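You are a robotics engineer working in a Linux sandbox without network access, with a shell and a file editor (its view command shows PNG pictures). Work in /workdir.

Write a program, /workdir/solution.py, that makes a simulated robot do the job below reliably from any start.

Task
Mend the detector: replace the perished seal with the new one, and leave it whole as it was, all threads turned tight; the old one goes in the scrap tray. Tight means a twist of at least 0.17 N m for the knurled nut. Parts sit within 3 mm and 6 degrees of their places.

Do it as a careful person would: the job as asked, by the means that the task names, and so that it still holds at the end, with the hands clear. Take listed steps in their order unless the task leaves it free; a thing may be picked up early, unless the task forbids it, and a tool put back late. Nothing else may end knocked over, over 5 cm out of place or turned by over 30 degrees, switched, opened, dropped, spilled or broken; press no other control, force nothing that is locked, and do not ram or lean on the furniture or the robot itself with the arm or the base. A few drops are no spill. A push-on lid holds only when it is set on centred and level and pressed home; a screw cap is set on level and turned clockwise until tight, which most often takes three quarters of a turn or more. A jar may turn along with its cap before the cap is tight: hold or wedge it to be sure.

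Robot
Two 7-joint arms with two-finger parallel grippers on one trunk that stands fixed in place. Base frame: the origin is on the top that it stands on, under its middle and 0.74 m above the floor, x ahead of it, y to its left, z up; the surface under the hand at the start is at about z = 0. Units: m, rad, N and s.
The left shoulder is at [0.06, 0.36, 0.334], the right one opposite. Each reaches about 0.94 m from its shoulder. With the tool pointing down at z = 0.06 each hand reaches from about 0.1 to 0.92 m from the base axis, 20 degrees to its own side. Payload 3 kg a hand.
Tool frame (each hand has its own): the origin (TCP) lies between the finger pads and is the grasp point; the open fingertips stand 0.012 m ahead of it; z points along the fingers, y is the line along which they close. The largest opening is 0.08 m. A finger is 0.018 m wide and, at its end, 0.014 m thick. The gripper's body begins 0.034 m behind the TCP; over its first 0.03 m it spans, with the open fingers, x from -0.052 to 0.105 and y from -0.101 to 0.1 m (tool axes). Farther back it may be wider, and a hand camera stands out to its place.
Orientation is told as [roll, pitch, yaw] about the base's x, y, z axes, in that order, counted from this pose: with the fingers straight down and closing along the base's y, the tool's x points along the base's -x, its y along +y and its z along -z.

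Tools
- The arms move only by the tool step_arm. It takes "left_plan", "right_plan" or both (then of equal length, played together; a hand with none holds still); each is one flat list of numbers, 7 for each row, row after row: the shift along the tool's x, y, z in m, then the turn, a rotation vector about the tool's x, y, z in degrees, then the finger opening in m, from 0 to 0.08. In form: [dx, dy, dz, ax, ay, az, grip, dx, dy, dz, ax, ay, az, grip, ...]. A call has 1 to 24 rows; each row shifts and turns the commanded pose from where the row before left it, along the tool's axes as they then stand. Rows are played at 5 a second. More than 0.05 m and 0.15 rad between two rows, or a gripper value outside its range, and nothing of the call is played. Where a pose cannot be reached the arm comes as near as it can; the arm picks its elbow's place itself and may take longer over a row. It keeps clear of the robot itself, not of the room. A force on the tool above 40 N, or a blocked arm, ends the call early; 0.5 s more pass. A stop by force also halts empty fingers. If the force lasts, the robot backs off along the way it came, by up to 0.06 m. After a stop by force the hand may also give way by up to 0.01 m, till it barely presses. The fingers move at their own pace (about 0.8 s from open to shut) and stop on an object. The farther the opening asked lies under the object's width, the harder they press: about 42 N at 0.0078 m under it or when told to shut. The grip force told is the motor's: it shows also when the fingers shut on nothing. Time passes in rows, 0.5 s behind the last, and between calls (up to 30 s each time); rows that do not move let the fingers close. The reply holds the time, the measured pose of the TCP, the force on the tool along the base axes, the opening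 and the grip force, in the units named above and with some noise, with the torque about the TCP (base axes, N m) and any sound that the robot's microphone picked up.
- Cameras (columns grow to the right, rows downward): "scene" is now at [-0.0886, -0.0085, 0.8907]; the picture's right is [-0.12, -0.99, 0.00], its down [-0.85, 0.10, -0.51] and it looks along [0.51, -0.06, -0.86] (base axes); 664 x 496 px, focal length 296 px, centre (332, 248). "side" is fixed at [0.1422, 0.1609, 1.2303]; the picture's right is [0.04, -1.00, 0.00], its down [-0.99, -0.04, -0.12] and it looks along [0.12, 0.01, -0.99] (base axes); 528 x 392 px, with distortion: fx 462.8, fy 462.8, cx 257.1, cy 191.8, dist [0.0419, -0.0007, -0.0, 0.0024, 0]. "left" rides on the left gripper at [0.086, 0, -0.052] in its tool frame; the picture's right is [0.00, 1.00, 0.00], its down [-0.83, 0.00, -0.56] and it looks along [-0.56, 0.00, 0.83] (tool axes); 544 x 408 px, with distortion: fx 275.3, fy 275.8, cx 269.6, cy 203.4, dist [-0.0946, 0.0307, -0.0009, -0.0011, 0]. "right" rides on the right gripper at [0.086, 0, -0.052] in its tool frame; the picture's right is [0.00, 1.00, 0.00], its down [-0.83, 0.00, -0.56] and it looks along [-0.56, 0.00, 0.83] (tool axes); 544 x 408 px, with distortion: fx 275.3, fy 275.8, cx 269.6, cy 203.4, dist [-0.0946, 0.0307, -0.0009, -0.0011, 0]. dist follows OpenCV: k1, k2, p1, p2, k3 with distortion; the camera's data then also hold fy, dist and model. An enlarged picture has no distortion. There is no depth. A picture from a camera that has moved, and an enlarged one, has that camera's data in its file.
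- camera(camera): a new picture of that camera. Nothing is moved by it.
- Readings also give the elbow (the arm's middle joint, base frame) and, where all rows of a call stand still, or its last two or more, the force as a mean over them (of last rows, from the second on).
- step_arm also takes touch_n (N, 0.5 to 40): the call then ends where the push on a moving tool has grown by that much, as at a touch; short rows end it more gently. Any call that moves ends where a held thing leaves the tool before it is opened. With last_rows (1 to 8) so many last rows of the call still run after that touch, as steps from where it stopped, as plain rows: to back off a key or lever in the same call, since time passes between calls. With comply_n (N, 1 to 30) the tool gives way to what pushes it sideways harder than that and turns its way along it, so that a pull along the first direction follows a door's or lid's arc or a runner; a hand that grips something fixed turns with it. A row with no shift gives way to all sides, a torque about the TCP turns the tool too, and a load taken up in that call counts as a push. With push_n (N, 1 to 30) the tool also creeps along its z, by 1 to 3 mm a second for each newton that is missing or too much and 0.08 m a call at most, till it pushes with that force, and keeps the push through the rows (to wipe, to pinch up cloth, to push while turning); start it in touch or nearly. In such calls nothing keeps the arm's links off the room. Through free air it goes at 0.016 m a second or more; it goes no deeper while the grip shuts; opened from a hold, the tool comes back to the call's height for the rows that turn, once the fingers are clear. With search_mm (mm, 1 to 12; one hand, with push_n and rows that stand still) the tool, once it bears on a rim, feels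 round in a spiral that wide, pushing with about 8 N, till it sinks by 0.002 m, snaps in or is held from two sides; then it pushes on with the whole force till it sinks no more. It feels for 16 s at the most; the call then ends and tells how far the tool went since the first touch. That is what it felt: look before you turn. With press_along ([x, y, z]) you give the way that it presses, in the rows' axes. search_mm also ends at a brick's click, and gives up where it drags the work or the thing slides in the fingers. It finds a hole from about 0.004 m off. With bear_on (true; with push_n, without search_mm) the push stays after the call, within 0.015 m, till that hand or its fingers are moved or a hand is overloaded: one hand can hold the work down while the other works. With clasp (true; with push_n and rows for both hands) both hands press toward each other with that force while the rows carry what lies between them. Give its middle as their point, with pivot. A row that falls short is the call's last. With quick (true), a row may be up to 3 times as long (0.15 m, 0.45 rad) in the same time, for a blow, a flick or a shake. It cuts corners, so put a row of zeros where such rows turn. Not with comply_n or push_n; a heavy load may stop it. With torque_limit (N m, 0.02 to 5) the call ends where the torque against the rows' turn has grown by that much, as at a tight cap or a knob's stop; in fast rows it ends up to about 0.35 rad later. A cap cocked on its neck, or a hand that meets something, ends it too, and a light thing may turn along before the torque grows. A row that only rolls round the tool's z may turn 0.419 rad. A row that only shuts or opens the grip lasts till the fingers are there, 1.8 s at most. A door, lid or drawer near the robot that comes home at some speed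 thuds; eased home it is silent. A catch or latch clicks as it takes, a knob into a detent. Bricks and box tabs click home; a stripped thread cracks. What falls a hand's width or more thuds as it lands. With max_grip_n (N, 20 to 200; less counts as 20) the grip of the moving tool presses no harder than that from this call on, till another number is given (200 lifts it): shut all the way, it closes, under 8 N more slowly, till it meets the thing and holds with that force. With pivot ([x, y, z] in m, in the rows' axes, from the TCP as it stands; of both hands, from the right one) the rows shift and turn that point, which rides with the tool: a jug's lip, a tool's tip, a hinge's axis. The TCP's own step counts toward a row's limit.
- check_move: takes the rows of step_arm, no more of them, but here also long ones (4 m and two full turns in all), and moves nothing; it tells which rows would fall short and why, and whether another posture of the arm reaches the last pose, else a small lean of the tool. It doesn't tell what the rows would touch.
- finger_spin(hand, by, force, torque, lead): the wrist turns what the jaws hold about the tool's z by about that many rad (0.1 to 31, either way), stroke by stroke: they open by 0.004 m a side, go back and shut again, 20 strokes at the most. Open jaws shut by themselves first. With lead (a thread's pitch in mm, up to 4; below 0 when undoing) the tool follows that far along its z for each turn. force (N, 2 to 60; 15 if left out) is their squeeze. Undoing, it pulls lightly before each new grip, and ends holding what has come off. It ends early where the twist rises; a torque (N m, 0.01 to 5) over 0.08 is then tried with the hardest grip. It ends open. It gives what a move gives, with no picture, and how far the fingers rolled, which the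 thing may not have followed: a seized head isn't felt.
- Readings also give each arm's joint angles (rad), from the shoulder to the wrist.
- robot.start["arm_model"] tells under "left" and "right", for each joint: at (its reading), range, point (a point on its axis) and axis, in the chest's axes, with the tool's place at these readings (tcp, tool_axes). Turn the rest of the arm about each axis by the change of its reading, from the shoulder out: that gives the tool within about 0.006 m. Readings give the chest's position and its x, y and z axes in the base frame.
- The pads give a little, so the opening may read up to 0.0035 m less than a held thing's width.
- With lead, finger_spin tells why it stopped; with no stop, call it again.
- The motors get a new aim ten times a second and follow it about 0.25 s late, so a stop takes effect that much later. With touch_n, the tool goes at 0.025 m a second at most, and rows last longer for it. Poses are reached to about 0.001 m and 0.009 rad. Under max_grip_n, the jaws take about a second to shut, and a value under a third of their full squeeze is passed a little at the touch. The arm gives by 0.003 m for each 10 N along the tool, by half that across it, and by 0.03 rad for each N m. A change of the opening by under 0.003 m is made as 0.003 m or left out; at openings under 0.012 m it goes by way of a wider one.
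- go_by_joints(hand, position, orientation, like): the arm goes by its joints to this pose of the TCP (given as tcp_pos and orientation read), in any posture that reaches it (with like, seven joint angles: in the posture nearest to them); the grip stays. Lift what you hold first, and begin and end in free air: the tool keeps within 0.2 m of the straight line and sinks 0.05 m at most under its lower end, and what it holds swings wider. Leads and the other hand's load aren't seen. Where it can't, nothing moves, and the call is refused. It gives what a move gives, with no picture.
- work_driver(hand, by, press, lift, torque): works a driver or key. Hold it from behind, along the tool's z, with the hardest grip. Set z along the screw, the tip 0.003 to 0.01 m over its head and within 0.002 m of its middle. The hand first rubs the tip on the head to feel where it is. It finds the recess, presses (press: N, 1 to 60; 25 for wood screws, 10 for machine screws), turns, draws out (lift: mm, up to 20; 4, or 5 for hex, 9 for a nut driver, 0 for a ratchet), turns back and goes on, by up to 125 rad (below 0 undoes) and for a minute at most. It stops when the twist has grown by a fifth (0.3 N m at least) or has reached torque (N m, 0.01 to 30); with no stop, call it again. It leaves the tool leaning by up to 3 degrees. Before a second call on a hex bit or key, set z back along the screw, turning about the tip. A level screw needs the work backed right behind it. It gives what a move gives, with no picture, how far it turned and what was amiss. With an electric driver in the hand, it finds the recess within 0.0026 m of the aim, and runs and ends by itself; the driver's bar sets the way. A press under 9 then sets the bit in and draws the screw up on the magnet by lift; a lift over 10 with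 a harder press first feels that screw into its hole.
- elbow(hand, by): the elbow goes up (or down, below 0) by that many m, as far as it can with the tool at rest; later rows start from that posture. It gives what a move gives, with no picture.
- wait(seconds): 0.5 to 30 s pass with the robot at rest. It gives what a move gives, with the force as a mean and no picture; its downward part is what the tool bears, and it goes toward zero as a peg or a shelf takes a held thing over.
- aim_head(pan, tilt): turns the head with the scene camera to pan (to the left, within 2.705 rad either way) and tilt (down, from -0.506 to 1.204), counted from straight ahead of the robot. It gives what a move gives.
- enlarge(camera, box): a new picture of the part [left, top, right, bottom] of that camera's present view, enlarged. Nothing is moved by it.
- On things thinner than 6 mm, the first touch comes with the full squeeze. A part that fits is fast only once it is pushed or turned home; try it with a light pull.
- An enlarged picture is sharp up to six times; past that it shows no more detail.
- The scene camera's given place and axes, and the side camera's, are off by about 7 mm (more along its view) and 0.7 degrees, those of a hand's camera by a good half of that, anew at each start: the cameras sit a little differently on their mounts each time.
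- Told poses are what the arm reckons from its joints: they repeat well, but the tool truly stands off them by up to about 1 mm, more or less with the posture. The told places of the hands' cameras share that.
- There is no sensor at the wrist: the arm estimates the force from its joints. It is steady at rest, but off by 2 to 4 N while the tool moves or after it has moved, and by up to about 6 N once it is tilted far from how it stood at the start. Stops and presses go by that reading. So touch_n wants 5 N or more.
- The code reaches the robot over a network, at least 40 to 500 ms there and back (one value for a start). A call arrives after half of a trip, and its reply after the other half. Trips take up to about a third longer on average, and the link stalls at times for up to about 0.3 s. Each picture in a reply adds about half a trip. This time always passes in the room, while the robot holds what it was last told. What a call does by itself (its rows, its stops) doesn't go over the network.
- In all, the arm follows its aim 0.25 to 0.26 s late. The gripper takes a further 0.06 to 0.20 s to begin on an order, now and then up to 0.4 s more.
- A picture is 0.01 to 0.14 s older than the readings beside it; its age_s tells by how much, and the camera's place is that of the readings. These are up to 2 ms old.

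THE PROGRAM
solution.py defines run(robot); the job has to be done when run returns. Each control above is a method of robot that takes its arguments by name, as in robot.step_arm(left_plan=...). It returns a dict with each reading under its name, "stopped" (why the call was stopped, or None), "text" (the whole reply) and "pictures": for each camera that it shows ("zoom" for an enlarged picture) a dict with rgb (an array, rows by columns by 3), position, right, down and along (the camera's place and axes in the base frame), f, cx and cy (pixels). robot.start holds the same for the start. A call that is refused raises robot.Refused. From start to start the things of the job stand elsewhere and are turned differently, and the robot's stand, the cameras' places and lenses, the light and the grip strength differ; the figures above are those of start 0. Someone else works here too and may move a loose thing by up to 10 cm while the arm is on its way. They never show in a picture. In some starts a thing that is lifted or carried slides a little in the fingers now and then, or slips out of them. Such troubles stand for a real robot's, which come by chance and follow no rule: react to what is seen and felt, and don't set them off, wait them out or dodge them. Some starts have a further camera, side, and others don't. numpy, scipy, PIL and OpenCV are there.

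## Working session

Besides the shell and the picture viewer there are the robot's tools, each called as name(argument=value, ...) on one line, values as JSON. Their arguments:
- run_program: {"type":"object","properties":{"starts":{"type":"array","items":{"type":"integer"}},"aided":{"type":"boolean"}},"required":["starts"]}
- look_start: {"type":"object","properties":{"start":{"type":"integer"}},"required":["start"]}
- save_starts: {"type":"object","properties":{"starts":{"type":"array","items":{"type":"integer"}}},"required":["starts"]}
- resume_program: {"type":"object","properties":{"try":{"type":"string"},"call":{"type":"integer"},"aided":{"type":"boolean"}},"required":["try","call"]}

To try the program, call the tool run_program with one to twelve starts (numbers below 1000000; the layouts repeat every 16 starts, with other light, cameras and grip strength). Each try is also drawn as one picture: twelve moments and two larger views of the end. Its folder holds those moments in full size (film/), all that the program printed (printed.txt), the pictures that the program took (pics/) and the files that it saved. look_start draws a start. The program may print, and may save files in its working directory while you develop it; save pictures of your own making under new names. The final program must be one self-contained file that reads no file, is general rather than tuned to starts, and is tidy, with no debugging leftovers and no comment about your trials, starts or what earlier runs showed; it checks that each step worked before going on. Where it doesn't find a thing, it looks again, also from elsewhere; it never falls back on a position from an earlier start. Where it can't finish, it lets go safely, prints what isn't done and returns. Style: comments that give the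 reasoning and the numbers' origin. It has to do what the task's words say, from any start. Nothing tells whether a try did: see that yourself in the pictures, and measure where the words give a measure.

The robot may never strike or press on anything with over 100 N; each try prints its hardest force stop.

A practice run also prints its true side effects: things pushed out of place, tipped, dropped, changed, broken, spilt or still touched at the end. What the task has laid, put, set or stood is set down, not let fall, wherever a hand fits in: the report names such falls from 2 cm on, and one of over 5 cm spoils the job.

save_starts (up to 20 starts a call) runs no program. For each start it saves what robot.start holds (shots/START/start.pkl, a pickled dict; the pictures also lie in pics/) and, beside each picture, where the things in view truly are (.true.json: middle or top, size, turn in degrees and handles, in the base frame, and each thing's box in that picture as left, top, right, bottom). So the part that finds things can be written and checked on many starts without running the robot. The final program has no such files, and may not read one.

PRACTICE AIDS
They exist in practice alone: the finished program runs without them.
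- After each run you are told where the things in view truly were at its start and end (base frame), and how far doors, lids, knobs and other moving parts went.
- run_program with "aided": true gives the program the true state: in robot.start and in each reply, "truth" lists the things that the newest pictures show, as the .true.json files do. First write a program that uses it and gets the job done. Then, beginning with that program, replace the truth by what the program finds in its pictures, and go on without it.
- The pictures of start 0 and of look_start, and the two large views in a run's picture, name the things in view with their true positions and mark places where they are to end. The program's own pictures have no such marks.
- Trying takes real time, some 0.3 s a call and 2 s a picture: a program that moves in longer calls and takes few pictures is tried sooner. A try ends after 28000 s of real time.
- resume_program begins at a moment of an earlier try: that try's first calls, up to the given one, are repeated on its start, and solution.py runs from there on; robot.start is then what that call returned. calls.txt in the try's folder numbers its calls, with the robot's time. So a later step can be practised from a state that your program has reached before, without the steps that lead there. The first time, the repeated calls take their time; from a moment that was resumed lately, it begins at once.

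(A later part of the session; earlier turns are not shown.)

```bash
cd /workdir && cat src/d_job.py
```

```text
# --------------------------------------------------------------------------- the job

HIGH = 0.31             # from here the hand's camera sees the work and all round it
ABOVE = 0.215           # the TCP where the fingertips clear the whole detector by 0.018
HOVER = 0.045           # the TCP over a thing's top for a close look, as in the calibration
STROKE = 110.0          # the most a finger can sweep round a nut without meeting the boss
PITCH = 0.001           # of the thread
THREAD = 0.006          # how far a nut runs; above that it rests loose on the stud's plain tip
NUT_FREE = 0.033        # jaws 4 mm off the nut a side, so that they never drag it back
TIGHT = 0.19            # N m: the 0.17 that is asked, and the spread of the robot's estimate
ON_FLOAT = 0.049        # the jaws read 0.040 on the bare spigot, 0.051 on a seal round it or the float
SIDEWAYS = 74.0         # the hand's pitch at the perished seal: any steeper, the palm meets the float
ASLANT = (-15.0, 25.0, 42.0)    # pitches at a thing that is too near another for the upright hand
LEANING = 45.0          # its pitch when it lays that seal down: any flatter, the palm meets the tray
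TIPPING = (-22.0, 48.0)  # the pitches at which the camera's bar and the palm just clear the table


def grasp_pose(kind, place, yaw, pitch=0.0):
    """The hand round a thing at this place. A leaning finger's corner is 0.015 under the TCP."""
    return Pose(place + max(kind.hold_z, 0.0165 if abs(pitch) > 5 else 0) * UP, yaw, pitch)


def scrap_pose(place, yaw):
    """The leaning hand as it lays the perished seal here. That hangs aslant, ahead of the
    TCP and down to 0.028 under it."""
    return Pose(place + 0.008 * heading(yaw) + 0.028 * UP, yaw, LEANING)


@dataclass
class Hold:
    """A part in the fingers, and how it was when they shut on it."""
    thing: Thing
    pose: Pose
    width: float


class Job:
    def __init__(self, robot):
        self.robot, self.hand, self.top = robot, Hand(robot), Top()
        self.mounts = {"right": np.zeros(6), "scene": np.zeros(6)}
        self.shifts = {"right": np.zeros(3), "scene": np.zeros(3)}
        self.tables = {}
        self.scene = None
        self.hold = None
        self.retries = 0        # of the present step
        self.kept_free = np.zeros((0, 3))
        self.detector = Thing("detector", DETECTOR)
        self.nuts = [Thing("knurled nut", NUT), Thing("knurled nut", NUT)]
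        self.head, self.tube = Thing("vent head", HEAD), Thing("sight tube", TUBE)
        self.old_seal, self.new_seal = Thing("perished seal", OLD_SEAL), Thing("new seal", NEW_SEAL)
        self.tray = Thing("scrap tray", TRAY)
        self.things = []        # those whose places are known

    def others(self, *left_out):
        return [t for t in self.things if t not in left_out and not (self.hold and t is self.hold.thing)]

    # ------------------------------------------------------------------ looking

    def look(self, camera="right", at=None, half=0.0):
        """A picture: the whole view, or enlarged on a ball of this radius round a place."""
        lens = self.robot.start["pictures"][camera]
        rows, columns = lens["rgb"].shape[:2]
        box, pose = [0, 0, columns, rows], self.hand.pose
        if at is not None:
            if camera == "right":       # the camera's place on the hand, from the description
                offset = (at - pose.place) @ pose.axes - [0.086, 0, -0.052]
                local = np.array([[0, 1, 0], [-0.83, 0, -0.56], [-0.56, 0, 0.83]]) @ offset
            else:
                local = self.scene.axes @ (at - self.scene.place)
            middle = np.array([lens["cx"], lens["cy"]]) + lens["f"] * local[:2] / local[2]
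            size = np.array([columns, rows]) * np.clip(2 * half * lens["f"] / local[2] / rows, 0.2, 1)
            corner = np.clip(middle - size / 2, 0, [columns, rows] - size)
            box = [int(v) for v in (*corner, *(corner + size))]
        view = View(self.robot.enlarge(camera=camera, box=box)["pictures"]["zoom"], self.tables.get(camera))
        view.set_mount(self.mounts[camera], self.shifts[camera])
        if camera == "right":
            for piece in finger_points(self.hand.width, 1) + finger_points(self.hand.width, -1):
                view.hide(piece @ pose.axes.T + pose.place)
        if view.table is None:
            view.learn_table()
            self.tables[camera] = view.table
        return view

    def look_over_table(self, pan=0.0, tilt=1.1):
        self.robot.aim_head(pan=pan, tilt=tilt)
        self.scene = self.look("scene")
        return self.look("scene", Top.CENTRE, 0.42)

    def candidates(self, view, thing, near, reach):
        """Where this picture may show the thing, leaving out the lines of sight that meet another."""
        # The base plate makes half a tray, but so does a tray that a held seal hides.
        least = 0.8 if thing.kind is TRAY and self.hold is None else 0.4
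        others = self.others(thing, self.old_seal if thing is self.tray else self.tray)

        def in_the_clear(seen):
            top = seen.place + seen.kind.face_z * UP
            sight = np.linspace(top, view.place, 200)
            return all(thing_gap(sight, other).min() > 0 for other in others)

        found = [c for c in view.spot(thing.kind, near, reach) if c.score > least and in_the_clear(c)]
        # The perished seal has almost the table's colour, so its edges must show as well.
        return [c for c in found if thing.kind is not OLD_SEAL or view.refine(c).score > 0.5]

    def notice_moves(self):
        """Follow the loose things that someone has moved; True if there were any. A thing
        counts as moved if its place shows bare table and its like stands near by."""
        view, moved = self.look(), False
        for thing in self.others(self.detector):
            if thing.place[2] > 0:
                continue
            found = self.candidates(view, thing, thing.place, 0.13)
            nearest = min(found, key=lambda c: apart(c.place, thing.place), default=None)
            if nearest is None or apart(nearest.place, thing.place) < 0.015:
                continue
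            face = thing.face_points()
            face = face[thing_gap(face, nearest) > 0.004]
            note("moved?", thing.name, thing.place, nearest.place, nearest.score, len(face) and view.share("table", face))
            if len(face) and view.share("table", face) > 0.7:
                self.put_at(thing, nearest)
                moved = True
        return moved

    def put_at(self, thing, seen):
        if thing is self.tray and self.old_seal.place[2] == TRAY_FLOOR:
            self.old_seal.place = self.old_seal.place + seen.place - thing.place
        # The head looks the same both ways round: take it to have turned the least.
        thing.yaw = nearest_angle(seen.yaw, thing.yaw, 180) if thing is self.head else seen.yaw
        thing.place, thing.kind = seen.place, seen.kind

    def close_look(self, thing):
        """From over where the thing should be, measure where it is; False if not there."""
        for _ in range(3):
            top, pose = thing.place + thing.kind.height * UP, self.hand.pose
            if self.room(top[None], thing, self.tray) <= 0.005:
                return False            # something else stands there
            if apart(pose.place, top) > 0.004 or abs(pose.pitch) > 5:
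                pose = self.come_over(lambda: self.best_grasp(thing))
                top = thing.place + thing.kind.height * UP
            # Leaning back, the camera hangs lower and would see the top too flat.
            self.hand.go(pose.at(top[2] + HOVER * (2 if pose.pitch < -5 else 1)), step=0.03)
            view = self.look(at=top, half=thing.kind.radius + 0.035)
            refine = view.refine_nut if thing in self.nuts else view.refine
            found = [refine(seen) for seen in self.candidates(view, thing, thing.place, 0.05)]
            note("close", thing.name, thing.place, [(f.place, f.yaw, f.score, "OVER" if f.kind is NUT_OVER else "SIDE" if f.kind is NUT_ON_SIDE else "") for f in sorted(found, key=lambda f: -f.score)[:3]])
            best = max(found, key=lambda f: f.score, default=None)
            if best is None or best.score < 0.35:
                return False
            off = apart(best.place, thing.place)
            self.put_at(thing, best)
            if off < 0.008:
                return True
        return False

    def search(self, thing, check):
        """Look for a thing from above its last place, then from all over the table, and
        run the check on each likely place until one holds."""
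        last = thing.place.copy()
        stations = [last] + [np.array([x, y, 0]) for x, y in
                             ((0.3, 0.1), (0.3, -0.15), (0.45, -0.1), (0.45, 0.1), (0.25, 0.3))]
        tried = []
        for station in filter(self.top.inland, stations):
            for side in (-90, 90):
                pose = Pose(at_height(station, HIGH), easy_yaw(station) + side)
                if not self.hand.can_reach([self.hand.pose.at(HIGH), pose]):
                    continue
                self.travel(pose)
                found = self.candidates(self.look(), thing, station, 0.4)
                found += self.candidates(self.look_over_table(), thing, Top.CENTRE, 0.5)
                note("search", thing.name, [(f.place, f.score) for f in found])
                for guess in sorted(found, key=lambda c: apart(c.place, last) - c.score)[:3]:
                    if any(apart(guess.place, place) < 0.015 for place in tried):
                        continue
                    tried.append(guess.place)
                    self.put_at(thing, guess)
                    confirmed = False
                    try:
                        with contextlib.suppress(OutOfReach):
                            confirmed = check(thing)
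                    finally:
                        if not confirmed:
                            thing.place = last
                    if confirmed:
                        return
        raise Trouble(f"the {thing.name} is not to be found")

    def find(self, thing):
        if not self.close_look(thing):
            self.search(thing, self.close_look)

    def off_home(self, thing, least=0.3):
        """How far from its place in the detector a part seems to stand, and whether it shows
        well there. The view is slanted, so a part that stands too high seems to stand aside."""
        view = self.look(at=thing.home + thing.kind.face_z * UP, half=thing.kind.radius + 0.02)
        seen = view.refine(Thing(thing.name, thing.kind, thing.home, self.detector.yaw))
        share = view.share(thing.kind.colour, seen.face_points())
        note("sits", thing.name, (seen.place - thing.home) * 1000, seen.yaw - self.detector.yaw, seen.score, share)
        return seen.place - thing.home, seen.score > least and share > 0.3

    def sits(self, thing, least=0.3):
        """Whether a look from above shows the part at its place in the detector."""
        pose = self.hand.pose
        self.travel(pose.at(ABOVE) if apart(pose.place, thing.home) < 0.004
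                    else Pose(at_height(thing.home, ABOVE), self.detector.yaw))
        offset, shows = self.off_home(thing, least)
        return shows and np.linalg.norm(offset) < 0.003

    def survey(self):
        """Find the detector, calibrate the hand's camera on it and map the table."""
        self.things = []
        for pan, tilt in ((0.0, 1.1), (0.5, 1.0), (-0.5, 1.0), (0.0, 0.8)):
            found = [c for c in self.look_over_table(pan, tilt).spot(DETECTOR, Top.CENTRE, 0.5) if c.score > 0.5]
            if found:
                break
        else:
            raise Trouble("the detector is not to be found")
        rough = found[0]
        rough.yaw = nearest_angle(rough.yaw, easy_yaw(rough.place), 180)
        park_left_arm(self.robot, rough.place)
        scene = self.look_over_table(pan, tilt)
        seen_from_head = scene.refine(rough)

        over = Pose(at_height(rough.place, HIGH), rough.yaw - 90)
        self.hand.go(over.at(max(HIGH, self.hand.pose.place[2])))
        self.hand.go(over)
        wide = [self.look()]
        found = wide[0].spot(DETECTOR, rough.place, 0.05)
        if not found:
            raise Trouble("the hand's camera does not see the detector")
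        rough.place = found[0].place
        nuts = rough.place + (NUT.seat + NUT.height) * UP
        close = [self.look(at=nuts, half=0.05)]
        for z, side in ((0.218, -90), (0.218, -35), (0.218, 35), (0.218, 90), (HIGH, 90)):
            self.hand.go(Pose(at_height(rough.place, z), rough.yaw + side))
            close.append(self.look(at=nuts, half=0.055))
        wide.append(self.look())
        self.mounts["right"], centre, yaw, misfit = calibrate(close, rough)
        note("calib", self.mounts["right"] * 1000, centre, yaw, misfit)
        if misfit > 2:
            raise Trouble("the pictures of the detector do not agree")
        self.set_detector(centre, yaw)
        # The head camera is off by much the same shift all over the table.
        self.shifts["scene"] += centre - seen_from_head.place
        for view, camera in ((scene, "scene"), (wide[0], "right"), (wide[1], "right")):
            view.set_mount(self.mounts[camera], self.shifts[camera])
            self.top.add(view)

        self.things = [self.detector, self.head, self.tube, self.old_seal, *self.nuts]
        self.top.measure(self.things)
        for thing in (self.new_seal, self.tray):
            found = [c for view in (scene, *wide) for c in self.candidates(view, thing, Top.CENTRE, 0.5)]
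            if found:
                self.put_at(thing, max(found, key=lambda c: c.score))
            else:
                thing.place = centre.copy()
                self.search(thing, lambda _: True)
            self.things.append(thing)
            note("found", thing.name, thing.place, thing.yaw)
        self.top.measure(self.things)

    def set_detector(self, centre, yaw):
        self.detector.place, self.detector.yaw, self.head.yaw = centre, yaw, yaw
        for part, along in ((self.nuts[0], -STUD), (self.nuts[1], STUD), (self.head, 0),
                            (self.tube, 0), (self.old_seal, 0)):
            part.place = part.home = centre + along * heading(yaw) + part.kind.seat * UP
        self.new_seal.home = self.old_seal.home

    # ----------------------------------------------------------------- planning

    def room(self, points, *left_out):
        """The least distance from these points (last two axes) to anything on the table."""
        gaps = [thing_gap(points, t) for t in self.others(*left_out)] + [self.top.gap(points) + 0.005]
        return np.min(gaps, axis=0).min(axis=-1)

    def first_in_reach(self, poses, what, way=lambda pose: [pose.at(ABOVE)]):
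        start = self.hand.pose
        for pose in poses[:40]:
            if self.hand.can_reach([start.at(max(ABOVE, start.place[2])), *way(pose), pose]):
< truncated lines 280-633 >
...             if twist >= TIGHT:
                    break
            self.leave_nut(pose)
            if twist >= TIGHT and self.sits(nut):
                return
            self.run_down(nut)
        raise Trouble("a nut does not get tight")

    # -------------------------------------------------------------------- steps

    def seat_pose(self, thing):
        """The hand round the head or the tube in the whole detector."""
        if thing is self.tube:
            return self.between_studs(TUBE.seat + TUBE.hold_z)
        return grasp_pose(HEAD, thing.home, self.detector.yaw)

    def take_off(self, thing):
        """Take a part off the detector and see that it stands upright on the table."""
        if thing.on_detector and not self.hold:
            if thing in self.nuts:
                self.unscrew(thing)
            else:
                try:
                    self.grasp(thing, self.seat_pose(thing))
                except Trouble:
                    if not self.hold and not self.hand.grips and self.hand.opening == thing.kind.shut:
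                        thing.place = at_height(thing.place, 0)
                    raise
        for _ in range(6):
            if self.hold:
                self.park()
            self.find(thing)
            pose = self.best_grasp(thing)
            if thing.kind in FALLEN:
                with contextlib.suppress(OutOfReach):   # then it is first moved as it lies
                    pose = self.best_grasp(thing, tip=True)
            elif pose.pitch == 0:
                return pose
            self.grasp(thing, pose)
        raise Trouble(f"the {thing.name} cannot be stood upright in a free place")

    def fit(self, thing):
        """Put a part in its place and see that it sits there. One that sits badly goes back
        to the table for a fresh grasp."""
        if thing.on_detector and not self.hold and self.sits(thing):
            return
        self.grasp(thing, self.take_off(thing))
        if thing in self.nuts:
            self.screw_on(thing)
        else:
            # The descent is felt from just over the studs: the palm's for the tube, the plate's for the head.
            if not self.put_on(self.seat_pose(thing), 0.06 if thing is self.tube else 0.033):
                raise Trouble(f"the {thing.name} does not go home")
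            self.let_go(thing.home)
        if not self.sits(thing):
            raise Trouble(f"the {thing.name} does not sit at its place")

    def clear_way(self, points):
        """Stand elsewhere what is loose on the table and near these points of the hand."""
        self.kept_free = np.concatenate([self.kept_free, points])
        for thing in self.others(self.detector, self.tray):
            if not thing.on_detector and thing_gap(points, thing).min() < 0.01:
                note("in the way", thing.name)
                self.grasp(thing, self.take_off(thing))
                self.take_off(thing)

    def come_down_over_float(self, pose):
        """Go down with the upright hand, past the studs' tops and on to this pose."""
        hand = self.hand
        self.travel(pose.at(ABOVE))
        hand.settle(pose.at(0.195))
        blocked = hand.feel(pose.at(0.135))
        if self.hold:
            self.check_hold()
        if blocked or hand.feel(pose.at(max(0.085, pose.place[2])), step=0.003):
            raise Trouble("the hand met something on the way down to the seal's seat")
        hand.go(pose, step=0.002)

    def stud_side(self, pose):
        """Whether the studs' line is turned anticlockwise (1) or clockwise (-1) from the hand."""
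        return np.sign(nearest_angle(self.detector.yaw, pose.yaw, 180) - pose.yaw)

    def pluck_old_seal(self):
        """A seal that has fallen back may hang aslant on the float's dome. The upright hand
        gets it there, closing the same way as the one that lost it; the dome passes between."""
        hand = self.hand
        pose = Pose(at_height(self.detector.place, 0.092),
                    self.detector.yaw - 39 * self.stud_side(self.sideways_grasp()))
        hand.opening = OLD_SEAL.opening
        self.come_down_over_float(pose)
        hand.jaws(0.044)                # any further, a seal that gives way would pinch the float
        if hand.width > ON_FLOAT:
            hand.shut_on(OLD_SEAL)
        note("pluck", hand.width)
        hand.go(pose.at(0.135), step=0.002)
        hand.shut_on(OLD_SEAL)
        hand.go(pose.at(ABOVE), step=0.01)
        if hand.grips:
            self.hold = Hold(self.old_seal, pose, hand.width)

    def shut_on_old_seal(self, pose):
        """Come down to this pose and shut; False, with the jaws open again, if it is not there."""
        hand = self.hand
        # Stopped 0.0045 short, the fingers' lower edges still overlap the seal by 0.003.
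        if hand.feel(pose, step=0.002) > 0.0045:
            raise Trouble("the hand met something on the way down to the perished seal")
        hand.shut_on(OLD_SEAL)
        if hand.width > ON_FLOAT:
            return True
        hand.jaws(OLD_SEAL.opening)
        return False

    def tip_old_seal(self, grasp):
        """On its seat the seal is to be had only by the pads' lower corners. It may drop out
        of those when it leaves the float, for it goes oval at once and sinks by some mm. So
        draw it back and lean it on the spigot's rim, which is 0.017 high. True if it was moved."""
        hand = self.hand
        for count in range(3):
            # Seen from here, a leaning seal seems 0.007 off its place.
            if np.linalg.norm(self.off_home(self.old_seal)[0]) > 0.004 or not self.shut_on_old_seal(grasp):
                return count > 0
            up = grasp.at(hand.pose.place[2] + 0.021)
            if hand.feel(up, step=0.004, touch=15):
                raise Trouble("the perished seal does not come up")
            back = up.moved(0.005 * heading(up.yaw))
            hand.go(back)
            hand.go(back.raised(-0.003))
            hand.jaws(OLD_SEAL.opening)
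        return True

    def draw_old_seal(self, grasp):
        """With the fingers round the near stud, get hold of the seal and take it off the float."""
        hand = self.hand
        if self.tip_old_seal(grasp):
            pose = grasp.moved(0.0015 * heading(grasp.yaw))
        else:
            # It has fallen back and may lean any way. Further round, the palm lets the tips get
            # 0.004 deeper, but there a finger's shank would press the stud as the seal goes oval.
            yaw = grasp.yaw - 9 * self.stud_side(grasp)
            pose = Pose(at_height(self.detector.place + 0.008 * heading(yaw), grasp.place[2]), yaw, SIDEWAYS)
            hand.go(pose.at(0.075), step=0.002)
        if not any(self.shut_on_old_seal(pose.raised(rise)) for rise in (0.002, 0.008)):
            self.old_seal.place = at_height(self.old_seal.place, 0)
            raise Trouble("the perished seal is no longer on its seat")
        self.hold = Hold(self.old_seal, hand.pose, hand.width)
        if (hand.feel(pose.at(0.075), step=0.004, touch=15)
                or hand.feel(grasp.at(0.09), step=0.004, touch=15) or hand.width < ON_FLOAT):
            raise Slipped("the perished seal does not come up")
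        hand.feel(grasp.at(0.13), step=0.002, touch=15)
        self.check_hold()

    def lift_old_seal(self):
        hand = self.hand
        if self.retries and not self.sits(self.old_seal, 0.5):
            self.pluck_old_seal()
            if self.hold:
                return
        self.come_over(lambda: self.upright(self.sideways_grasp()))
        grasp = self.sideways_grasp()
        self.clear_way(hand_points(grasp, OLD_SEAL.opening))
        hand.opening = OLD_SEAL.opening
        self.travel(self.upright(grasp))
        note("sideways", grasp.place, grasp.yaw)
        hand.go(grasp.at(0.225))
        hand.settle(grasp.at(0.195))
        if hand.feel(grasp.at(0.075)):
            raise Trouble("the hand met something on the way down between the studs")
        self.draw_old_seal(grasp)
        hand.go(grasp.at(0.225), step=0.01)

    def see_tray(self, tray):
        view = self.look()
        found = [view.refine(c) for c in self.candidates(view, tray, tray.place, 0.15)]
        note("tray", tray.place, [(f.place, f.yaw, f.score) for f in found])
        if found:
            self.put_at(tray, found[0])
        return bool(found)

    def come_over_tray(self):
        """Bring the leaning hand over the tray, where a look from close by shows it."""
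        for _ in range(3):
            pose, expected = self.come_over(self.tray_pose), self.tray.place
            self.hand.go(pose.at(0.13), step=0.03)
            if not self.see_tray(self.tray):
                self.search(self.tray, self.see_tray)
            elif apart(self.tray.place, expected) < 0.012:
                return
        raise Trouble("the scrap tray is not where it was seen")

    def old_seal_in_tray(self):
        """Whether the seal is to be seen with the tray's floor all round it."""
        view = self.look()
        found = [view.refine(c) for c in view.spot(OLD_SEAL, self.tray.place, 0.12, TRAY_FLOOR)]
        note("in tray", [(f.place, f.score, view.share("grey", circle(0.035, 0)[:, 0] + f.place)) for f in found])
        found = [f for f in found if f.score > 0.4 and view.share("grey", circle(0.035, 0)[:, 0] + f.place) > 0.5]
        self.old_seal.place = found[0].place if found else at_height(self.old_seal.place, 0)
        return bool(found)

    def scrap_old_seal(self):
        hand, seal = self.hand, self.old_seal
        if self.hold and self.hold.thing is not seal:
            self.take_off(self.hold.thing)
        if not self.hold and seal.on_detector:
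            self.lift_old_seal()
        elif not self.hold:             # it has slipped on the way, maybe into the tray
            self.come_over_tray()
            if not self.old_seal_in_tray():
                self.grasp(seal, self.take_off(seal))
        if self.hold:
            self.check_hold()
            self.come_over_tray()
            pose = self.tray_pose()
            self.travel(pose.at(0.13))
            hand.go(pose.raised(0.028), step=0.02)
            self.check_hold()
            if hand.feel(pose, step=0.003) > 0.01:
                raise Trouble("the hand met something on the way down to the tray")
            self.let_go(at_height(self.tray.place, TRAY_FLOOR), 0.058)
            hand.go(pose.at(0.13), step=0.02)
            if not self.old_seal_in_tray():
                raise Trouble("the perished seal is not to be seen in the tray")
        # The hand is righted over the detector: near its own shoulder the arm has no room for it.
        self.travel(Pose(at_height(self.detector.place, 0.24), easy_yaw(self.detector.place) - 45))

    def slip_on_new_seal(self, pose):
        """Bring the new seal down the float, or take it again where it hangs, and let it go
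        over the spigot."""
        hand, seal = self.hand, self.new_seal
        self.come_down_over_float(pose)
        caught = not self.hold or hand.pose.place[2] > pose.place[2] + 0.001
        if not self.hold:
            hand.shut_on(NEW_SEAL)
            self.hold = Hold(seal, pose, hand.width)
        if caught and hand.width > ON_FLOAT:
            # With under 1 mm of play, its near or far side may rest on the rim: sway that off.
            with contextlib.suppress(Trouble):
                for sway in (-0.003, 0.003, 0):
                    hand.go(pose.moved(sway * heading(pose.yaw)), step=0.001, touch=10)
        self.let_go(seal.home, 0.06)
        hand.go(pose.at(ABOVE), step=0.02)

    def fit_new_seal(self):
        """The palm meets the float at 0.070, with the seal 0.003 past the spigot's rim. From
        there the spigot guides it the last 0.015."""
        seal = self.new_seal
        if self.hold or not seal.on_detector:
            self.grasp(seal, self.take_off(seal))
        pose = self.between_studs(0.0712)
        for _ in range(4):
            if not self.hold:
                if self.sits(seal, 0.5):
                    return
                if not self.off_home(seal, 0)[1]:
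                    seal.place = at_height(seal.home, 0)
                    raise Trouble("the new seal is not on the float")
                self.hand.opening = 0.06
            self.slip_on_new_seal(pose)
        raise Trouble("the new seal does not lie on its seat")

    def finish(self):
        if not self.sits(self.head):
            raise Trouble("the vent head does not sit at its place")
        self.hand.go(self.hand.pose.at(HIGH), step=0.03)

    def steps(self):
        first, second = self.nuts
        return [("finding the things", self.survey),
                ("feeling for the studs", self.feel_studs),
                ("first nut off", lambda: self.take_off(first)),
                ("second nut off", lambda: self.take_off(second)),
                ("vent head off", lambda: self.take_off(self.head)),
                ("sight tube off", lambda: self.take_off(self.tube)),
                ("perished seal into the scrap tray", self.scrap_old_seal),
                ("new seal on", self.fit_new_seal),
                ("sight tube on", lambda: self.fit(self.tube)),
                ("vent head on", lambda: self.fit(self.head)),
                ("second nut on", lambda: self.fit(second)),
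                ("first nut on", lambda: self.fit(first)),
                ("first nut snug", lambda: self.run_down(first)),
                ("second nut snug", lambda: self.run_down(second)),
                ("second nut tight", lambda: self.tighten(second)),
                ("first nut tight", lambda: self.tighten(first)),
                ("last look", self.finish)]

    def attempt(self, what, step):
        """Run a step, and again from where things then are if it goes wrong."""
        for self.retries in range(5):
            try:
                note("STEP", what)
                step()
                return True
            except (Trouble, self.robot.Refused) as trouble:
                print(f"{what}: {trouble}")
                note("TROUBLE", trouble)
                self.look()
                with contextlib.suppress(Trouble, self.robot.Refused):
                    self.recover(trouble)
        return False

    def give_up(self):
        """Set down what is held and keep the hand clear."""
        with contextlib.suppress(Trouble, self.robot.Refused):
            if self.hold:
                self.park()
            self.hand.go(self.hand.pose.at(HIGH), step=0.02, touch=15)


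def run(robot):
    job = Job(robot)
    steps = job.steps()
    for index, (what, step) in enumerate(steps):
        if not job.attempt(what, step):
            job.give_up()
            print("Not done:", ", ".join(later for later, _ in steps[index:]))
            return
    print("Done: the new seal is in, the perished one in the scrap tray, and both nuts are tight.")
```

```bash
cd /workdir && cat src/a_parts.py src/c_moving.py
```

```text
"""Change the foam detector's seal with the right arm.

Order of work: nuts off, vent head off, sight tube (with its gasket) off, perished seal
into the scrap tray, new seal on, tube on, head on, nuts on and tight.

Lengths are in m and angles in degrees. The parts' sizes were measured on the parts, the
hand's are from the robot's description. Where things are comes from the pictures alone.
"""
import contextlib
from dataclasses import dataclass, field, replace

import cv2
import numpy as np
from scipy.optimize import least_squares
from scipy.spatial.transform import Rotation

UP = np.array([0.0, 0.0, 1.0])
DOWNWARD = np.diag([-1.0, 1.0, -1.0])       # the tool's axes at roll = pitch = yaw = 0


def heading(yaw):
    """The level unit vector at this angle from the base's x."""
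    return np.array([np.cos(np.radians(yaw)), np.sin(np.radians(yaw)), 0.0])


def turned(roll=0.0, pitch=0.0, yaw=0.0):
    return Rotation.from_euler("xyz", [roll, pitch, yaw], degrees=True).as_matrix()


def at_height(place, z):
    return np.array([place[0], place[1], z])


def apart(a, b):
    """The level distance between two places."""
    return float(np.hypot(a[0] - b[0], a[1] - b[1]))


def nearest_angle(angle, to, period=360):
    return angle + period * np.round((to - angle) / period)


def grid(centre, half, cell, z):
    """A level square of points, rows along y and columns along x."""
    steps = np.arange(-round(half / cell), round(half / cell) + 1) * cell
    x, y = np.meshgrid(centre[0] + steps, centre[1] + steps)
    return np.stack([x, y, np.full_like(x, z)], axis=-1)


def ramp(value, low, high):
    return np.clip((value - low) / (high - low), 0, 1)


# ------------------------------------------------------------------------- the parts

STUD = 0.041                                # each stud's distance from the detector's axis
STUD_TOP = 0.170
FLOAT_TOP = 0.104
TRAY_FLOOR = 0.004


def circle(radius, z, x=0.0, side=False, count=48):
    """Edge points as rows of (place, tangent, normal of the face that shows the edge)."""
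    out = np.array([heading(a) for a in np.arange(count) * 360 / count])
    return np.stack([radius * out + [x, 0, z], np.cross(UP, out),
                     out if side else 0 * out + UP], axis=1)


def rectangle(length, width, z, side=False, corner=0.002):
    rows = []
    for yaw in (0, 90, 180, 270):
        reach, half = (length / 2, width / 2) if yaw % 180 == 0 else (width / 2, length / 2)
        out, along = heading(yaw), heading(yaw + 90)
        rows += [[reach * out + s * along + z * UP, along, out if side else UP]
                 for s in np.linspace(corner - half, half - corner, 24)]
    return np.array(rows)


def ring(inner, outer):
    return lambda x, y: (np.hypot(x, y) >= inner) & (np.hypot(x, y) <= outer)


def border(length, width, inner, outer):
    """The strip that lies between two distances outside a rectangle (inside it below 0)."""
    def test(x, y):
        beyond = np.maximum(abs(x) - length / 2, abs(y) - width / 2)
        return (beyond >= inner) & (beyond <= outer)
    return test


@dataclass(frozen=True, eq=False)
class Kind:
    """What a thing looks like and how it is held; its origin is the middle of its foot."""
    radius: float               # of a circle round it
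    height: float
    colour: str                 # of its top face
    face_z: float               # that face's height
    face: object                # (x, y) -> where the colour is
    around: object              # (x, y) -> where it is not
    edges: np.ndarray
    round: bool = True
    soft: bool = False
    seat: float = 0.0           # the height of its foot in the whole detector
    hold_z: float = 0.0         # the TCP's height over its foot
    width: float = 0.0          # what the opening reads when it is held
    shut: float = 0.0           # the opening asked to hold it
    opening: float = 0.0        # the opening that passes it


def _brass_tops(x, y, grow=0.0):
    return (np.hypot(abs(x) - STUD, y) < 0.011 + grow) | (np.hypot(x, y) < 0.007 + grow)


def _tipped(edges, pitch, shift):
    rows = edges @ turned(pitch=pitch).T
    rows[:, 0] += shift
    return rows


# The fingertips stand 0.012 ahead of the TCP, so hold_z of 0.013 and more keeps them off
# the face that the part stands on. Rigid parts are asked 5 to 8 mm under their width.
NUT = Kind(0.0125, 0.016, "brass", 0.016, ring(0.005, 0.011), ring(0.021, 0.027),
           np.concatenate([circle(0.0122, 0.016), circle(0.0037, 0.016, count=32)]),
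           seat=0.155, hold_z=0.0165, width=0.024, shut=0.019, opening=0.042)
# A nut that has fallen may lie with its hub up, or on its side with the hub along its yaw.
NUT_OVER = replace(NUT, edges=np.concatenate([circle(0.0122, 0.011), circle(0.0075, 0.016, count=32),
                                              circle(0.0037, 0.016, count=32)]))
_KNURL = np.concatenate([circle(0.0122, 0.005, side=True), circle(0.0122, 0.016, side=True)])
NUT_ON_SIDE = replace(NUT, round=False, height=0.024, edges=np.concatenate(
    [_tipped(np.concatenate([NUT.edges, _KNURL]), -90, [0.0105, 0, 0.012]),
     _tipped(NUT_OVER.edges, 90, [-0.0055, 0, 0.012])]))
FALLEN = (NUT_OVER, NUT_ON_SIDE)
HEAD = Kind(0.060, 0.042, "grey", 0.012,
            lambda x, y: border(0.108, 0.052, -1, -0.003)(x, y) & (np.hypot(x, y) > 0.02),
            border(0.108, 0.052, 0.008, 0.018),
            np.concatenate([rectangle(0.108, 0.052, 0.012), rectangle(0.108, 0.052, 0, True),
                            circle(0.0038, 0.012, STUD, count=16),
                            circle(0.0038, 0.012, -STUD, count=16),
                            circle(0.0078, 0.0415, count=32)]),
            round=False, seat=0.143, hold_z=0.013, width=0.0515, shut=0.044, opening=0.072)
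# The tube is held well under its loose gasket, with the palm 0.006 over that.
TUBE = Kind(0.025, 0.089, "red", 0.089, ring(0.014, 0.024), ring(0.036, 0.044),
            np.concatenate([circle(0.025, 0.089), circle(0.013, 0.089),
                            circle(0.025, 0.080, side=True), circle(0.025, 0, side=True)]),
            seat=0.054, hold_z=0.061, width=0.0496, shut=0.044, opening=0.072)
_RING_EDGES = np.concatenate([circle(0.027, 0.012), circle(0.021, 0.012),
                              circle(0.027, 0, side=True)])
# A seal squashes to an oval. At 0.037 it pushes back with 3 N, enough to carry it, and its
# hole stays wide enough to find the float's domed top. The jaws then also miss the float,
# which is loose and 0.030 thick.
NEW_SEAL = Kind(0.027, 0.012, "blue", 0.012, ring(0.021, 0.027),
                lambda x, y: ring(0, 0.009)(x, y) | ring(0.038, 0.044)(x, y), _RING_EDGES,
                soft=True, seat=0.042, hold_z=0.0145, width=0.0365, shut=0.037, opening=0.072)
OLD_SEAL = Kind(0.027, 0.012, "tan", 0.012, NEW_SEAL.face, NEW_SEAL.around, _RING_EDGES,
                soft=True, seat=0.042, hold_z=0.0145, width=0.036, shut=0.036, opening=0.068)
TRAY = Kind(0.089, 0.022, "grey", 0.018, border(0.140, 0.110, -1, -0.006),
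            border(0.140, 0.110, 0.008, 0.022), rectangle(0.140, 0.110, 0.022, corner=0.012),
            round=False)
# The whole detector shows as three brass discs in a row on the black head.
DETECTOR = Kind(0.060, 0.185, "brass", 0.174, _brass_tops,
                lambda x, y: border(0.108, 0.052, -1, 0.004)(x, y) & ~_brass_tops(x, y, 0.007),
                np.concatenate([circle(r, 0.171, x, count=32) for r in (0.0122, 0.0037)
                                for x in (STUD, -STUD)] + [circle(0.0078, 0.1845, count=32)]),
                round=False)


@dataclass(eq=False)
class Thing:
    name: str
    kind: Kind
    place: np.ndarray = field(default_factory=lambda: np.zeros(3))
    yaw: float = 0.0
    score: float = 0.0          # how well it matched in the picture, 0 to 1
    home: np.ndarray = None     # a part's place in the whole detector

    @property
    def on_detector(self):
        return self.place[2] > 0.03

    def face_points(self):
        """Points all over its top face."""
        x, y, _ = grid((0, 0), self.kind.radius, self.kind.radius / 12, 0).reshape(-1, 3).T
        face = np.outer(x, heading(self.yaw)) + np.outer(y, heading(self.yaw + 90))
        return face[self.kind.face(x, y)] + self.place + self.kind.face_z * UP


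# ---------------------------------------------------------------------------- moving

SHOULDER = np.array([0.06, -0.36, 0.0])     # the right arm's first axis
CEILING = 0.36                              # a TCP this high clears all, with the tube in hand


class Trouble(Exception):
    """A step did not go as it should."""


class OutOfReach(Trouble):
    """The arm cannot get to a place, or there is no room for the hand."""


class Slipped(Trouble):
    """The held thing has left the fingers."""


@dataclass
class Pose:
    place: np.ndarray
    yaw: float                  # counted on past a full turn, as the wrist winds
    pitch: float = 0.0
    roll: float = 0.0

    @property
    def axes(self):
        return turned(self.roll, self.pitch, self.yaw) @ DOWNWARD

    def at(self, z):
        return Pose(at_height(self.place, z), self.yaw, self.pitch, self.roll)

    def raised(self, by):
        return self.at(self.place[2] + by)

    def moved(self, by):
        return Pose(self.place + by, self.yaw, self.pitch, self.roll)

    @property
    def angles(self):
        return np.array([self.yaw, self.pitch, self.roll])

    def mixed(self, other, share):
        return Pose(self.place + share * (other.place - self.place),
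                    *(self.angles + share * (other.angles - self.angles)))

    def towards(self, other, step, turn):
        """Evenly spaced poses on the way to another, that one included."""
        count = 1 + int(max(np.linalg.norm(other.place - self.place) / step,
                            np.abs(other.angles - self.angles).sum() / turn))
        return [self.mixed(other, (i + 1) / count) for i in range(count)]


def easy_yaw(place):
    """The yaw in the middle of the last joint's range (-209 to 119) with the hand upright."""
    return np.degrees(np.arctan2(place[1] - SHOULDER[1], place[0] - SHOULDER[0])) + 45


def box_points(xs, ys, zs, gap=0.014):
    sides = [np.linspace(a, b, 2 + int(abs(b - a) / gap)) for a, b in (xs, ys, zs)]
    points = np.stack(np.meshgrid(*sides), axis=-1).reshape(-1, 3)
    return points[((points == points.min(0)) | (points == points.max(0))).any(axis=1)]


def finger_points(opening, side):
    """One finger in the tool's axes: its pad, and its shank, which bends outward."""
    return [box_points((-0.0105, 0.0105), side * (opening / 2 + np.array(ys)), zs)
            for ys, zs in (((-0.001, 0.015), (0.013, -0.010)), ((0.003, 0.027), (-0.010, -0.040)))]


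# The hand behind the fingers in the tool's axes: palm, the box on its back, the camera's
# bar and the last link. Only the faces towards the work are needed.
HAND = np.concatenate([box_points((-0.031, 0.031), (-0.101, 0.101), (-0.034, -0.047)),
                       box_points((-0.053, -0.040), (-0.035, 0.035), (-0.049, -0.086)),
                       box_points((0.040, 0.105), (-0.022, 0.022), (-0.034, -0.047)),
                       box_points((-0.044, 0.044), (-0.044, 0.044), (-0.108, -0.220), 0.03)])


def hand_points(pose, opening):
    """Points on the hand and wrist in the base frame."""
    local = np.concatenate([HAND] + finger_points(opening, 1) + finger_points(opening, -1))
    # The wrist's housing (radius 0.05) sits 0.207 behind the TCP, 0.088 towards the arm.
    along = pose.axes[:, 2]
    back = pose.place - 0.207 * along
    arm = at_height(SHOULDER, back[2]) - back
    arm -= (arm @ along) * along
    housing = back + 0.088 * arm / (np.linalg.norm(arm) + 1e-9)
    return np.concatenate([local @ pose.axes.T + pose.place,
                           housing + box_points((-0.045, 0.045), (-0.045, 0.045), (-0.048, -0.048), 0.025)])


def row_between(last, pose, opening):
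    """The row from one pose to the next, and the pose that it really ends at: the robot
    rounds each shift to 0.1 mm, which would add up over many rows."""
    shift = np.round(last.axes.T @ (pose.place - last.place), 4)
    spin = Rotation.from_matrix(last.axes.T @ pose.axes).as_rotvec(degrees=True)
    return [*shift, *spin, opening], Pose(last.place + last.axes @ shift, *pose.angles)


class Hand:
    """The right hand, moved by poses in the base frame."""

    def __init__(self, robot):
        self.robot = robot
        self.adopt(robot.start)
        self.opening = min(self.width, 0.08)    # as last asked
        self.soft = False                       # whether what it last shut on gives way

    def adopt(self, reply):
        """Count on from the measured pose; the last joint tells which turn the yaw is on."""
        self.now = reply
        place = np.array(reply["right_tcp_pos"])
        self.aim = Pose(place, easy_yaw(place) - 45 - np.degrees(reply["right_joint angles"][6]))
        self.aim = self.pose                    # the commanded pose, which rows count from

    @property
    def pose(self):
        roll, pitch, yaw = np.degrees(self.now["right_orientation"])
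        return Pose(np.array(self.now["right_tcp_pos"], float), nearest_angle(yaw, self.aim.yaw), pitch, roll)

    @property
    def width(self):
        return self.now["right_grip_width"]

    @property
    def grips(self):
        """Whether something is between the pads: empty jaws read 0.1 N, a soft seal 3 N."""
        return self.now["right_grip_force"] > 1.2 and self.width > 0.005

    def rows(self, poses, step, turn):
        """The rows that lead through these poses, each with the pose that it ends at."""
        rows, last = [], self.aim
        for goal in poses:
            for pose in last.towards(goal, step, turn):
                rows.append(row_between(last, pose, self.opening))
                last = rows[-1][1]
        return rows

    def play(self, rows, **limits):
        """Play rows; False if a stop that was asked for, or a harmless one, ended them."""
        for first in range(0, len(rows), 24):
            part = rows[first:first + 24]
            self.now = self.robot.step_arm(
                right_plan=[float(v) for row, _ in part for v in row], **limits)
            stopped = self.now["stopped"]
            if stopped or "out of reach" in self.now["text"]:
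                self.aim = self.aim.mixed(part[-1][1], 0.5)     # tells which turn the yaw is on
                self.aim = self.pose
                if stopped and "left the" in stopped:
                    if not (self.soft and self.grips):
                        raise Slipped("a part has slipped out of the fingers")
                    # A seal that gives way is taken for a loss, and the jaws may halt past
                    # their aim. Opening them again, however little, would drop it.
                    self.opening = min(self.opening, self.width)
                    return False
                if stopped and limits and "passed its limit" not in stopped:
                    return False
                raise Trouble(stopped) if stopped else OutOfReach("a pose was out of reach")
            self.aim = part[-1][1]
        # Each move ends some 0.5 mm off at random: heed only a part of that, to stop drift.
        # Further off, something has pushed the hand, and the robot counts on from there.
        pushed = np.linalg.norm(self.aim.place - self.pose.place) > 0.0013
        self.aim = self.aim.mixed(self.pose, 1.0 if pushed else 0.3)
        return True

    def go(self, pose, step=0.04, touch=None):
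        """Move to a pose by so much a row; False if a touch (N) ended it."""
        for _ in range(4):
            if self.play(self.rows([pose], step, 8.0), **({"touch_n": touch} if touch else {})):
                return True
            if "left the" not in self.now["stopped"]:
                break
        return False

    def settle(self, pose):
        """Go to a pose, and once or twice more if it is missed by more than the usual."""
        for _ in range(3):
            self.go(pose, step=0.015)
            miss = Rotation.from_matrix(self.pose.axes.T @ pose.axes).magnitude()
            if np.linalg.norm(self.pose.place - pose.place) < 0.0008 and miss < np.radians(0.7):
                return

    def feel(self, pose, step=0.005, touch=7):
        """Go up or down to a pose unless something is met; gives how far short it ends.
        The force estimate wanders by 4 N, so a touch counts only if it comes twice at one height."""
        short = np.inf
        while not self.go(pose, step=step, touch=touch):
            before, short = short, abs(self.pose.place[2] - pose.place[2])
            if short > before - 0.001:
                return short
            step = min(step, 0.002)
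        return 0.0

    def feel_in(self):
        """Press a held part that bears on a rim and circle till it sinks onto its peg."""
        self.play(2 * [([0] * 6 + [self.opening], self.aim)], push_n=8, search_mm=4)
        self.aim = self.pose

    def jaws(self, opening):
        self.opening = opening
        self.play([([0] * 6 + [opening], self.aim)])

    def shut_on(self, kind):
        self.soft = kind.soft
        self.jaws(kind.shut)

    def twist(self, strokes, pace=24.0):
        """For each (opening, angle, rise): set the jaws, then roll anticlockwise and rise."""
        rows, last, goal = [], self.aim, self.aim
        for opening, angle, rise in strokes:
            count = int(np.ceil(abs(angle) / pace))
            rows.append(([0] * 6 + [opening], last))
            for _ in range(count):
                goal = Pose(goal.place + rise / count * UP, goal.yaw + angle / count, goal.pitch, goal.roll)
                rows.append(row_between(last, goal, opening))
                last = rows[-1][1]
            self.opening = opening
        self.play(rows)

    def let_twist_go(self, opening):
        """Open the jaws; gives the twist (N m) that they held against a clockwise turn. The
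        estimate's error changes only when the arm moves, so it drops out of this difference."""
        held = self.now["right_moment"][2]
        self.jaws(opening)
        return held - self.now["right_moment"][2]

    def can_reach(self, poses):
        plan = [float(v) for row, _ in self.rows(poses, 1.0, 80.0) for v in row]
        try:
            return "fall short" not in self.robot.check_move(right_plan=plan)["text"]
        except self.robot.Refused:
            return False

    def unwind(self):
        """From high up, go by the joints to an easy posture: elbow up, every joint mid-range."""
        place = np.array([0.35, -0.05, CEILING])
        yaw, bearing = np.radians([easy_yaw(place), easy_yaw(place) - 45]).tolist()
        for _ in range(4):
            with contextlib.suppress(self.robot.Refused):
                if self.pose.place[2] > 0.28:       # on its way the tool may sink by 0.05
                    return self.adopt(self.robot.go_by_joints(
                        hand="right", position=place.tolist(), orientation=[0.0, 0.0, yaw],
                        like=[bearing - 0.5, -0.2, 0.5, 2.4, 0.1, 1.0, -0.8]))
            with contextlib.suppress(OutOfReach):   # cramped by the robot itself: a part by rows
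                self.go(self.pose.mixed(Pose(place, easy_yaw(place)), 0.4), touch=15)


def park_left_arm(robot, work):
    """Swing the idle arm out to the left, with its shoulder's housing square to the work:
    pointing at it, the housing is in the right wrist's way."""
    model = robot.start["arm_model"]["left"]
    shoulder = model["point"][0]
    bearing = np.arctan2(work[1] - shoulder[1], work[0] - shoulder[0])
    joints = [-bearing, -0.25, bearing - 0.55, 1.8, 0.0, 1.3, 0.0]
    turn, shift = np.eye(3), np.zeros(3)
    for angle, at, axis, point in zip(joints, model["at"], model["axis"], model["point"]):
        step = Rotation.from_rotvec(np.array(axis) * (angle - at)).as_matrix()
        turn, shift = turn @ step, shift + turn @ (point - step @ point)
    chest = np.array(robot.start["chest axes"]).T
    place = chest @ (turn @ model["tcp"] + shift) + robot.start["chest position"]
    axes = chest @ turn @ np.array(model["tool_axes"]).T
    robot.go_by_joints(hand="left", position=place.tolist(), like=[float(j) for j in joints],
                       orientation=Rotation.from_matrix(axes @ DOWNWARD).as_euler("xyz").tolist())


# -------------------------------------------------------------------- room for the hand

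def block_gap(points, place, yaw, half_length, half_width, radius, top):
    """The points' distances from a block with rounded corners that stands on the table."""
    offset = points - place
    level = np.hypot(np.maximum(abs(offset @ heading(yaw)) - half_length, 0),
                     np.maximum(abs(offset @ heading(yaw + 90)) - half_width, 0))
    return np.hypot(np.maximum(level - radius, 0), np.maximum(points[..., 2] - top, 0))


def thing_gap(points, thing):
    if thing.kind is DETECTOR:      # base plate, hose barbs, body, float and the two studs
        blocks = [(0, 0.085, 0.055, 0, 0.005), (0, 0.085, 0.008, 0, 0.032),
                  (0, 0.058, 0.030, 0, 0.042), (0, 0, 0, 0.020, FLOAT_TOP),
                  (STUD, 0, 0, 0.005, STUD_TOP), (-STUD, 0, 0, 0.005, STUD_TOP)]
    elif thing.kind is HEAD:        # plate and boss
        blocks = [(0, 0.054, 0.026, 0, 0.012), (0, 0, 0, 0.013, HEAD.height)]
    elif thing.kind is TRAY:
        blocks = [(0, 0.070, 0.055, 0, TRAY.height)]
    else:
        blocks = [(0, 0, 0, thing.kind.radius, thing.kind.height)]
    return np.min([block_gap(points, thing.place + x * heading(thing.yaw), thing.yaw, a, b, r,
                             thing.place[2] + top) for x, a, b, r, top in blocks], axis=0)


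class Top:
    """Which part of the table is bare. All else on it, apart from the job's own things, is
    taken to be as tall as the leaflet's stand. Beyond its edge there may be a wall."""
    CENTRE, HALF, CELL, TALL = np.array([0.35, 0.0, 0.0]), 0.6, 0.005, 0.27

    def __init__(self):
        self.points = grid(self.CENTRE, self.HALF, self.CELL, 0)
        self.bare = np.zeros(self.points.shape[:2], bool)
        self.from_taken = self.middle = np.zeros(self.bare.shape, np.float32)

    def add(self, view):
        pixels = view.pixel(self.points)
        self.bare |= sample(view.colour("table") * view.open, pixels) > 0.5

    def measure(self, things):
        """Work out the distances; the things' own ground and what they hide count as bare."""
        for thing in things:
            self.bare |= thing_gap(self.points, thing) < 0.03
        taken = cv2.morphologyEx((~self.bare).astype(np.uint8), cv2.MORPH_OPEN, np.ones((4, 4)))
        self.from_taken = cv2.distanceTransform(1 - taken, cv2.DIST_L2, 5) * self.CELL
        # The table is the hull of the largest broad patch: other things may have its colour.
        patches, _ = cv2.findContours((self.from_taken > 0.05).astype(np.uint8),
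                                      cv2.RETR_EXTERNAL, cv2.CHAIN_APPROX_SIMPLE)
        hull = cv2.fillConvexPoly(0 * taken, cv2.convexHull(max(patches, key=cv2.contourArea)), 1)
        self.middle = (cv2.distanceTransform(hull, cv2.DIST_L2, 5) * self.CELL > 0.06).astype(np.float32)

    def cells(self, points):
        return (points[..., :2] - self.CENTRE[:2] + self.HALF) / self.CELL

    def gap(self, points):
        return np.hypot(sample(self.from_taken, self.cells(points)),
                        np.maximum(points[..., 2] - self.TALL, 0))

    def inland(self, points):
        """Whether the hand, 0.11 in radius, can turn over these points within the table's edge."""
        return sample(self.middle, self.cells(points)) > 0.5
```

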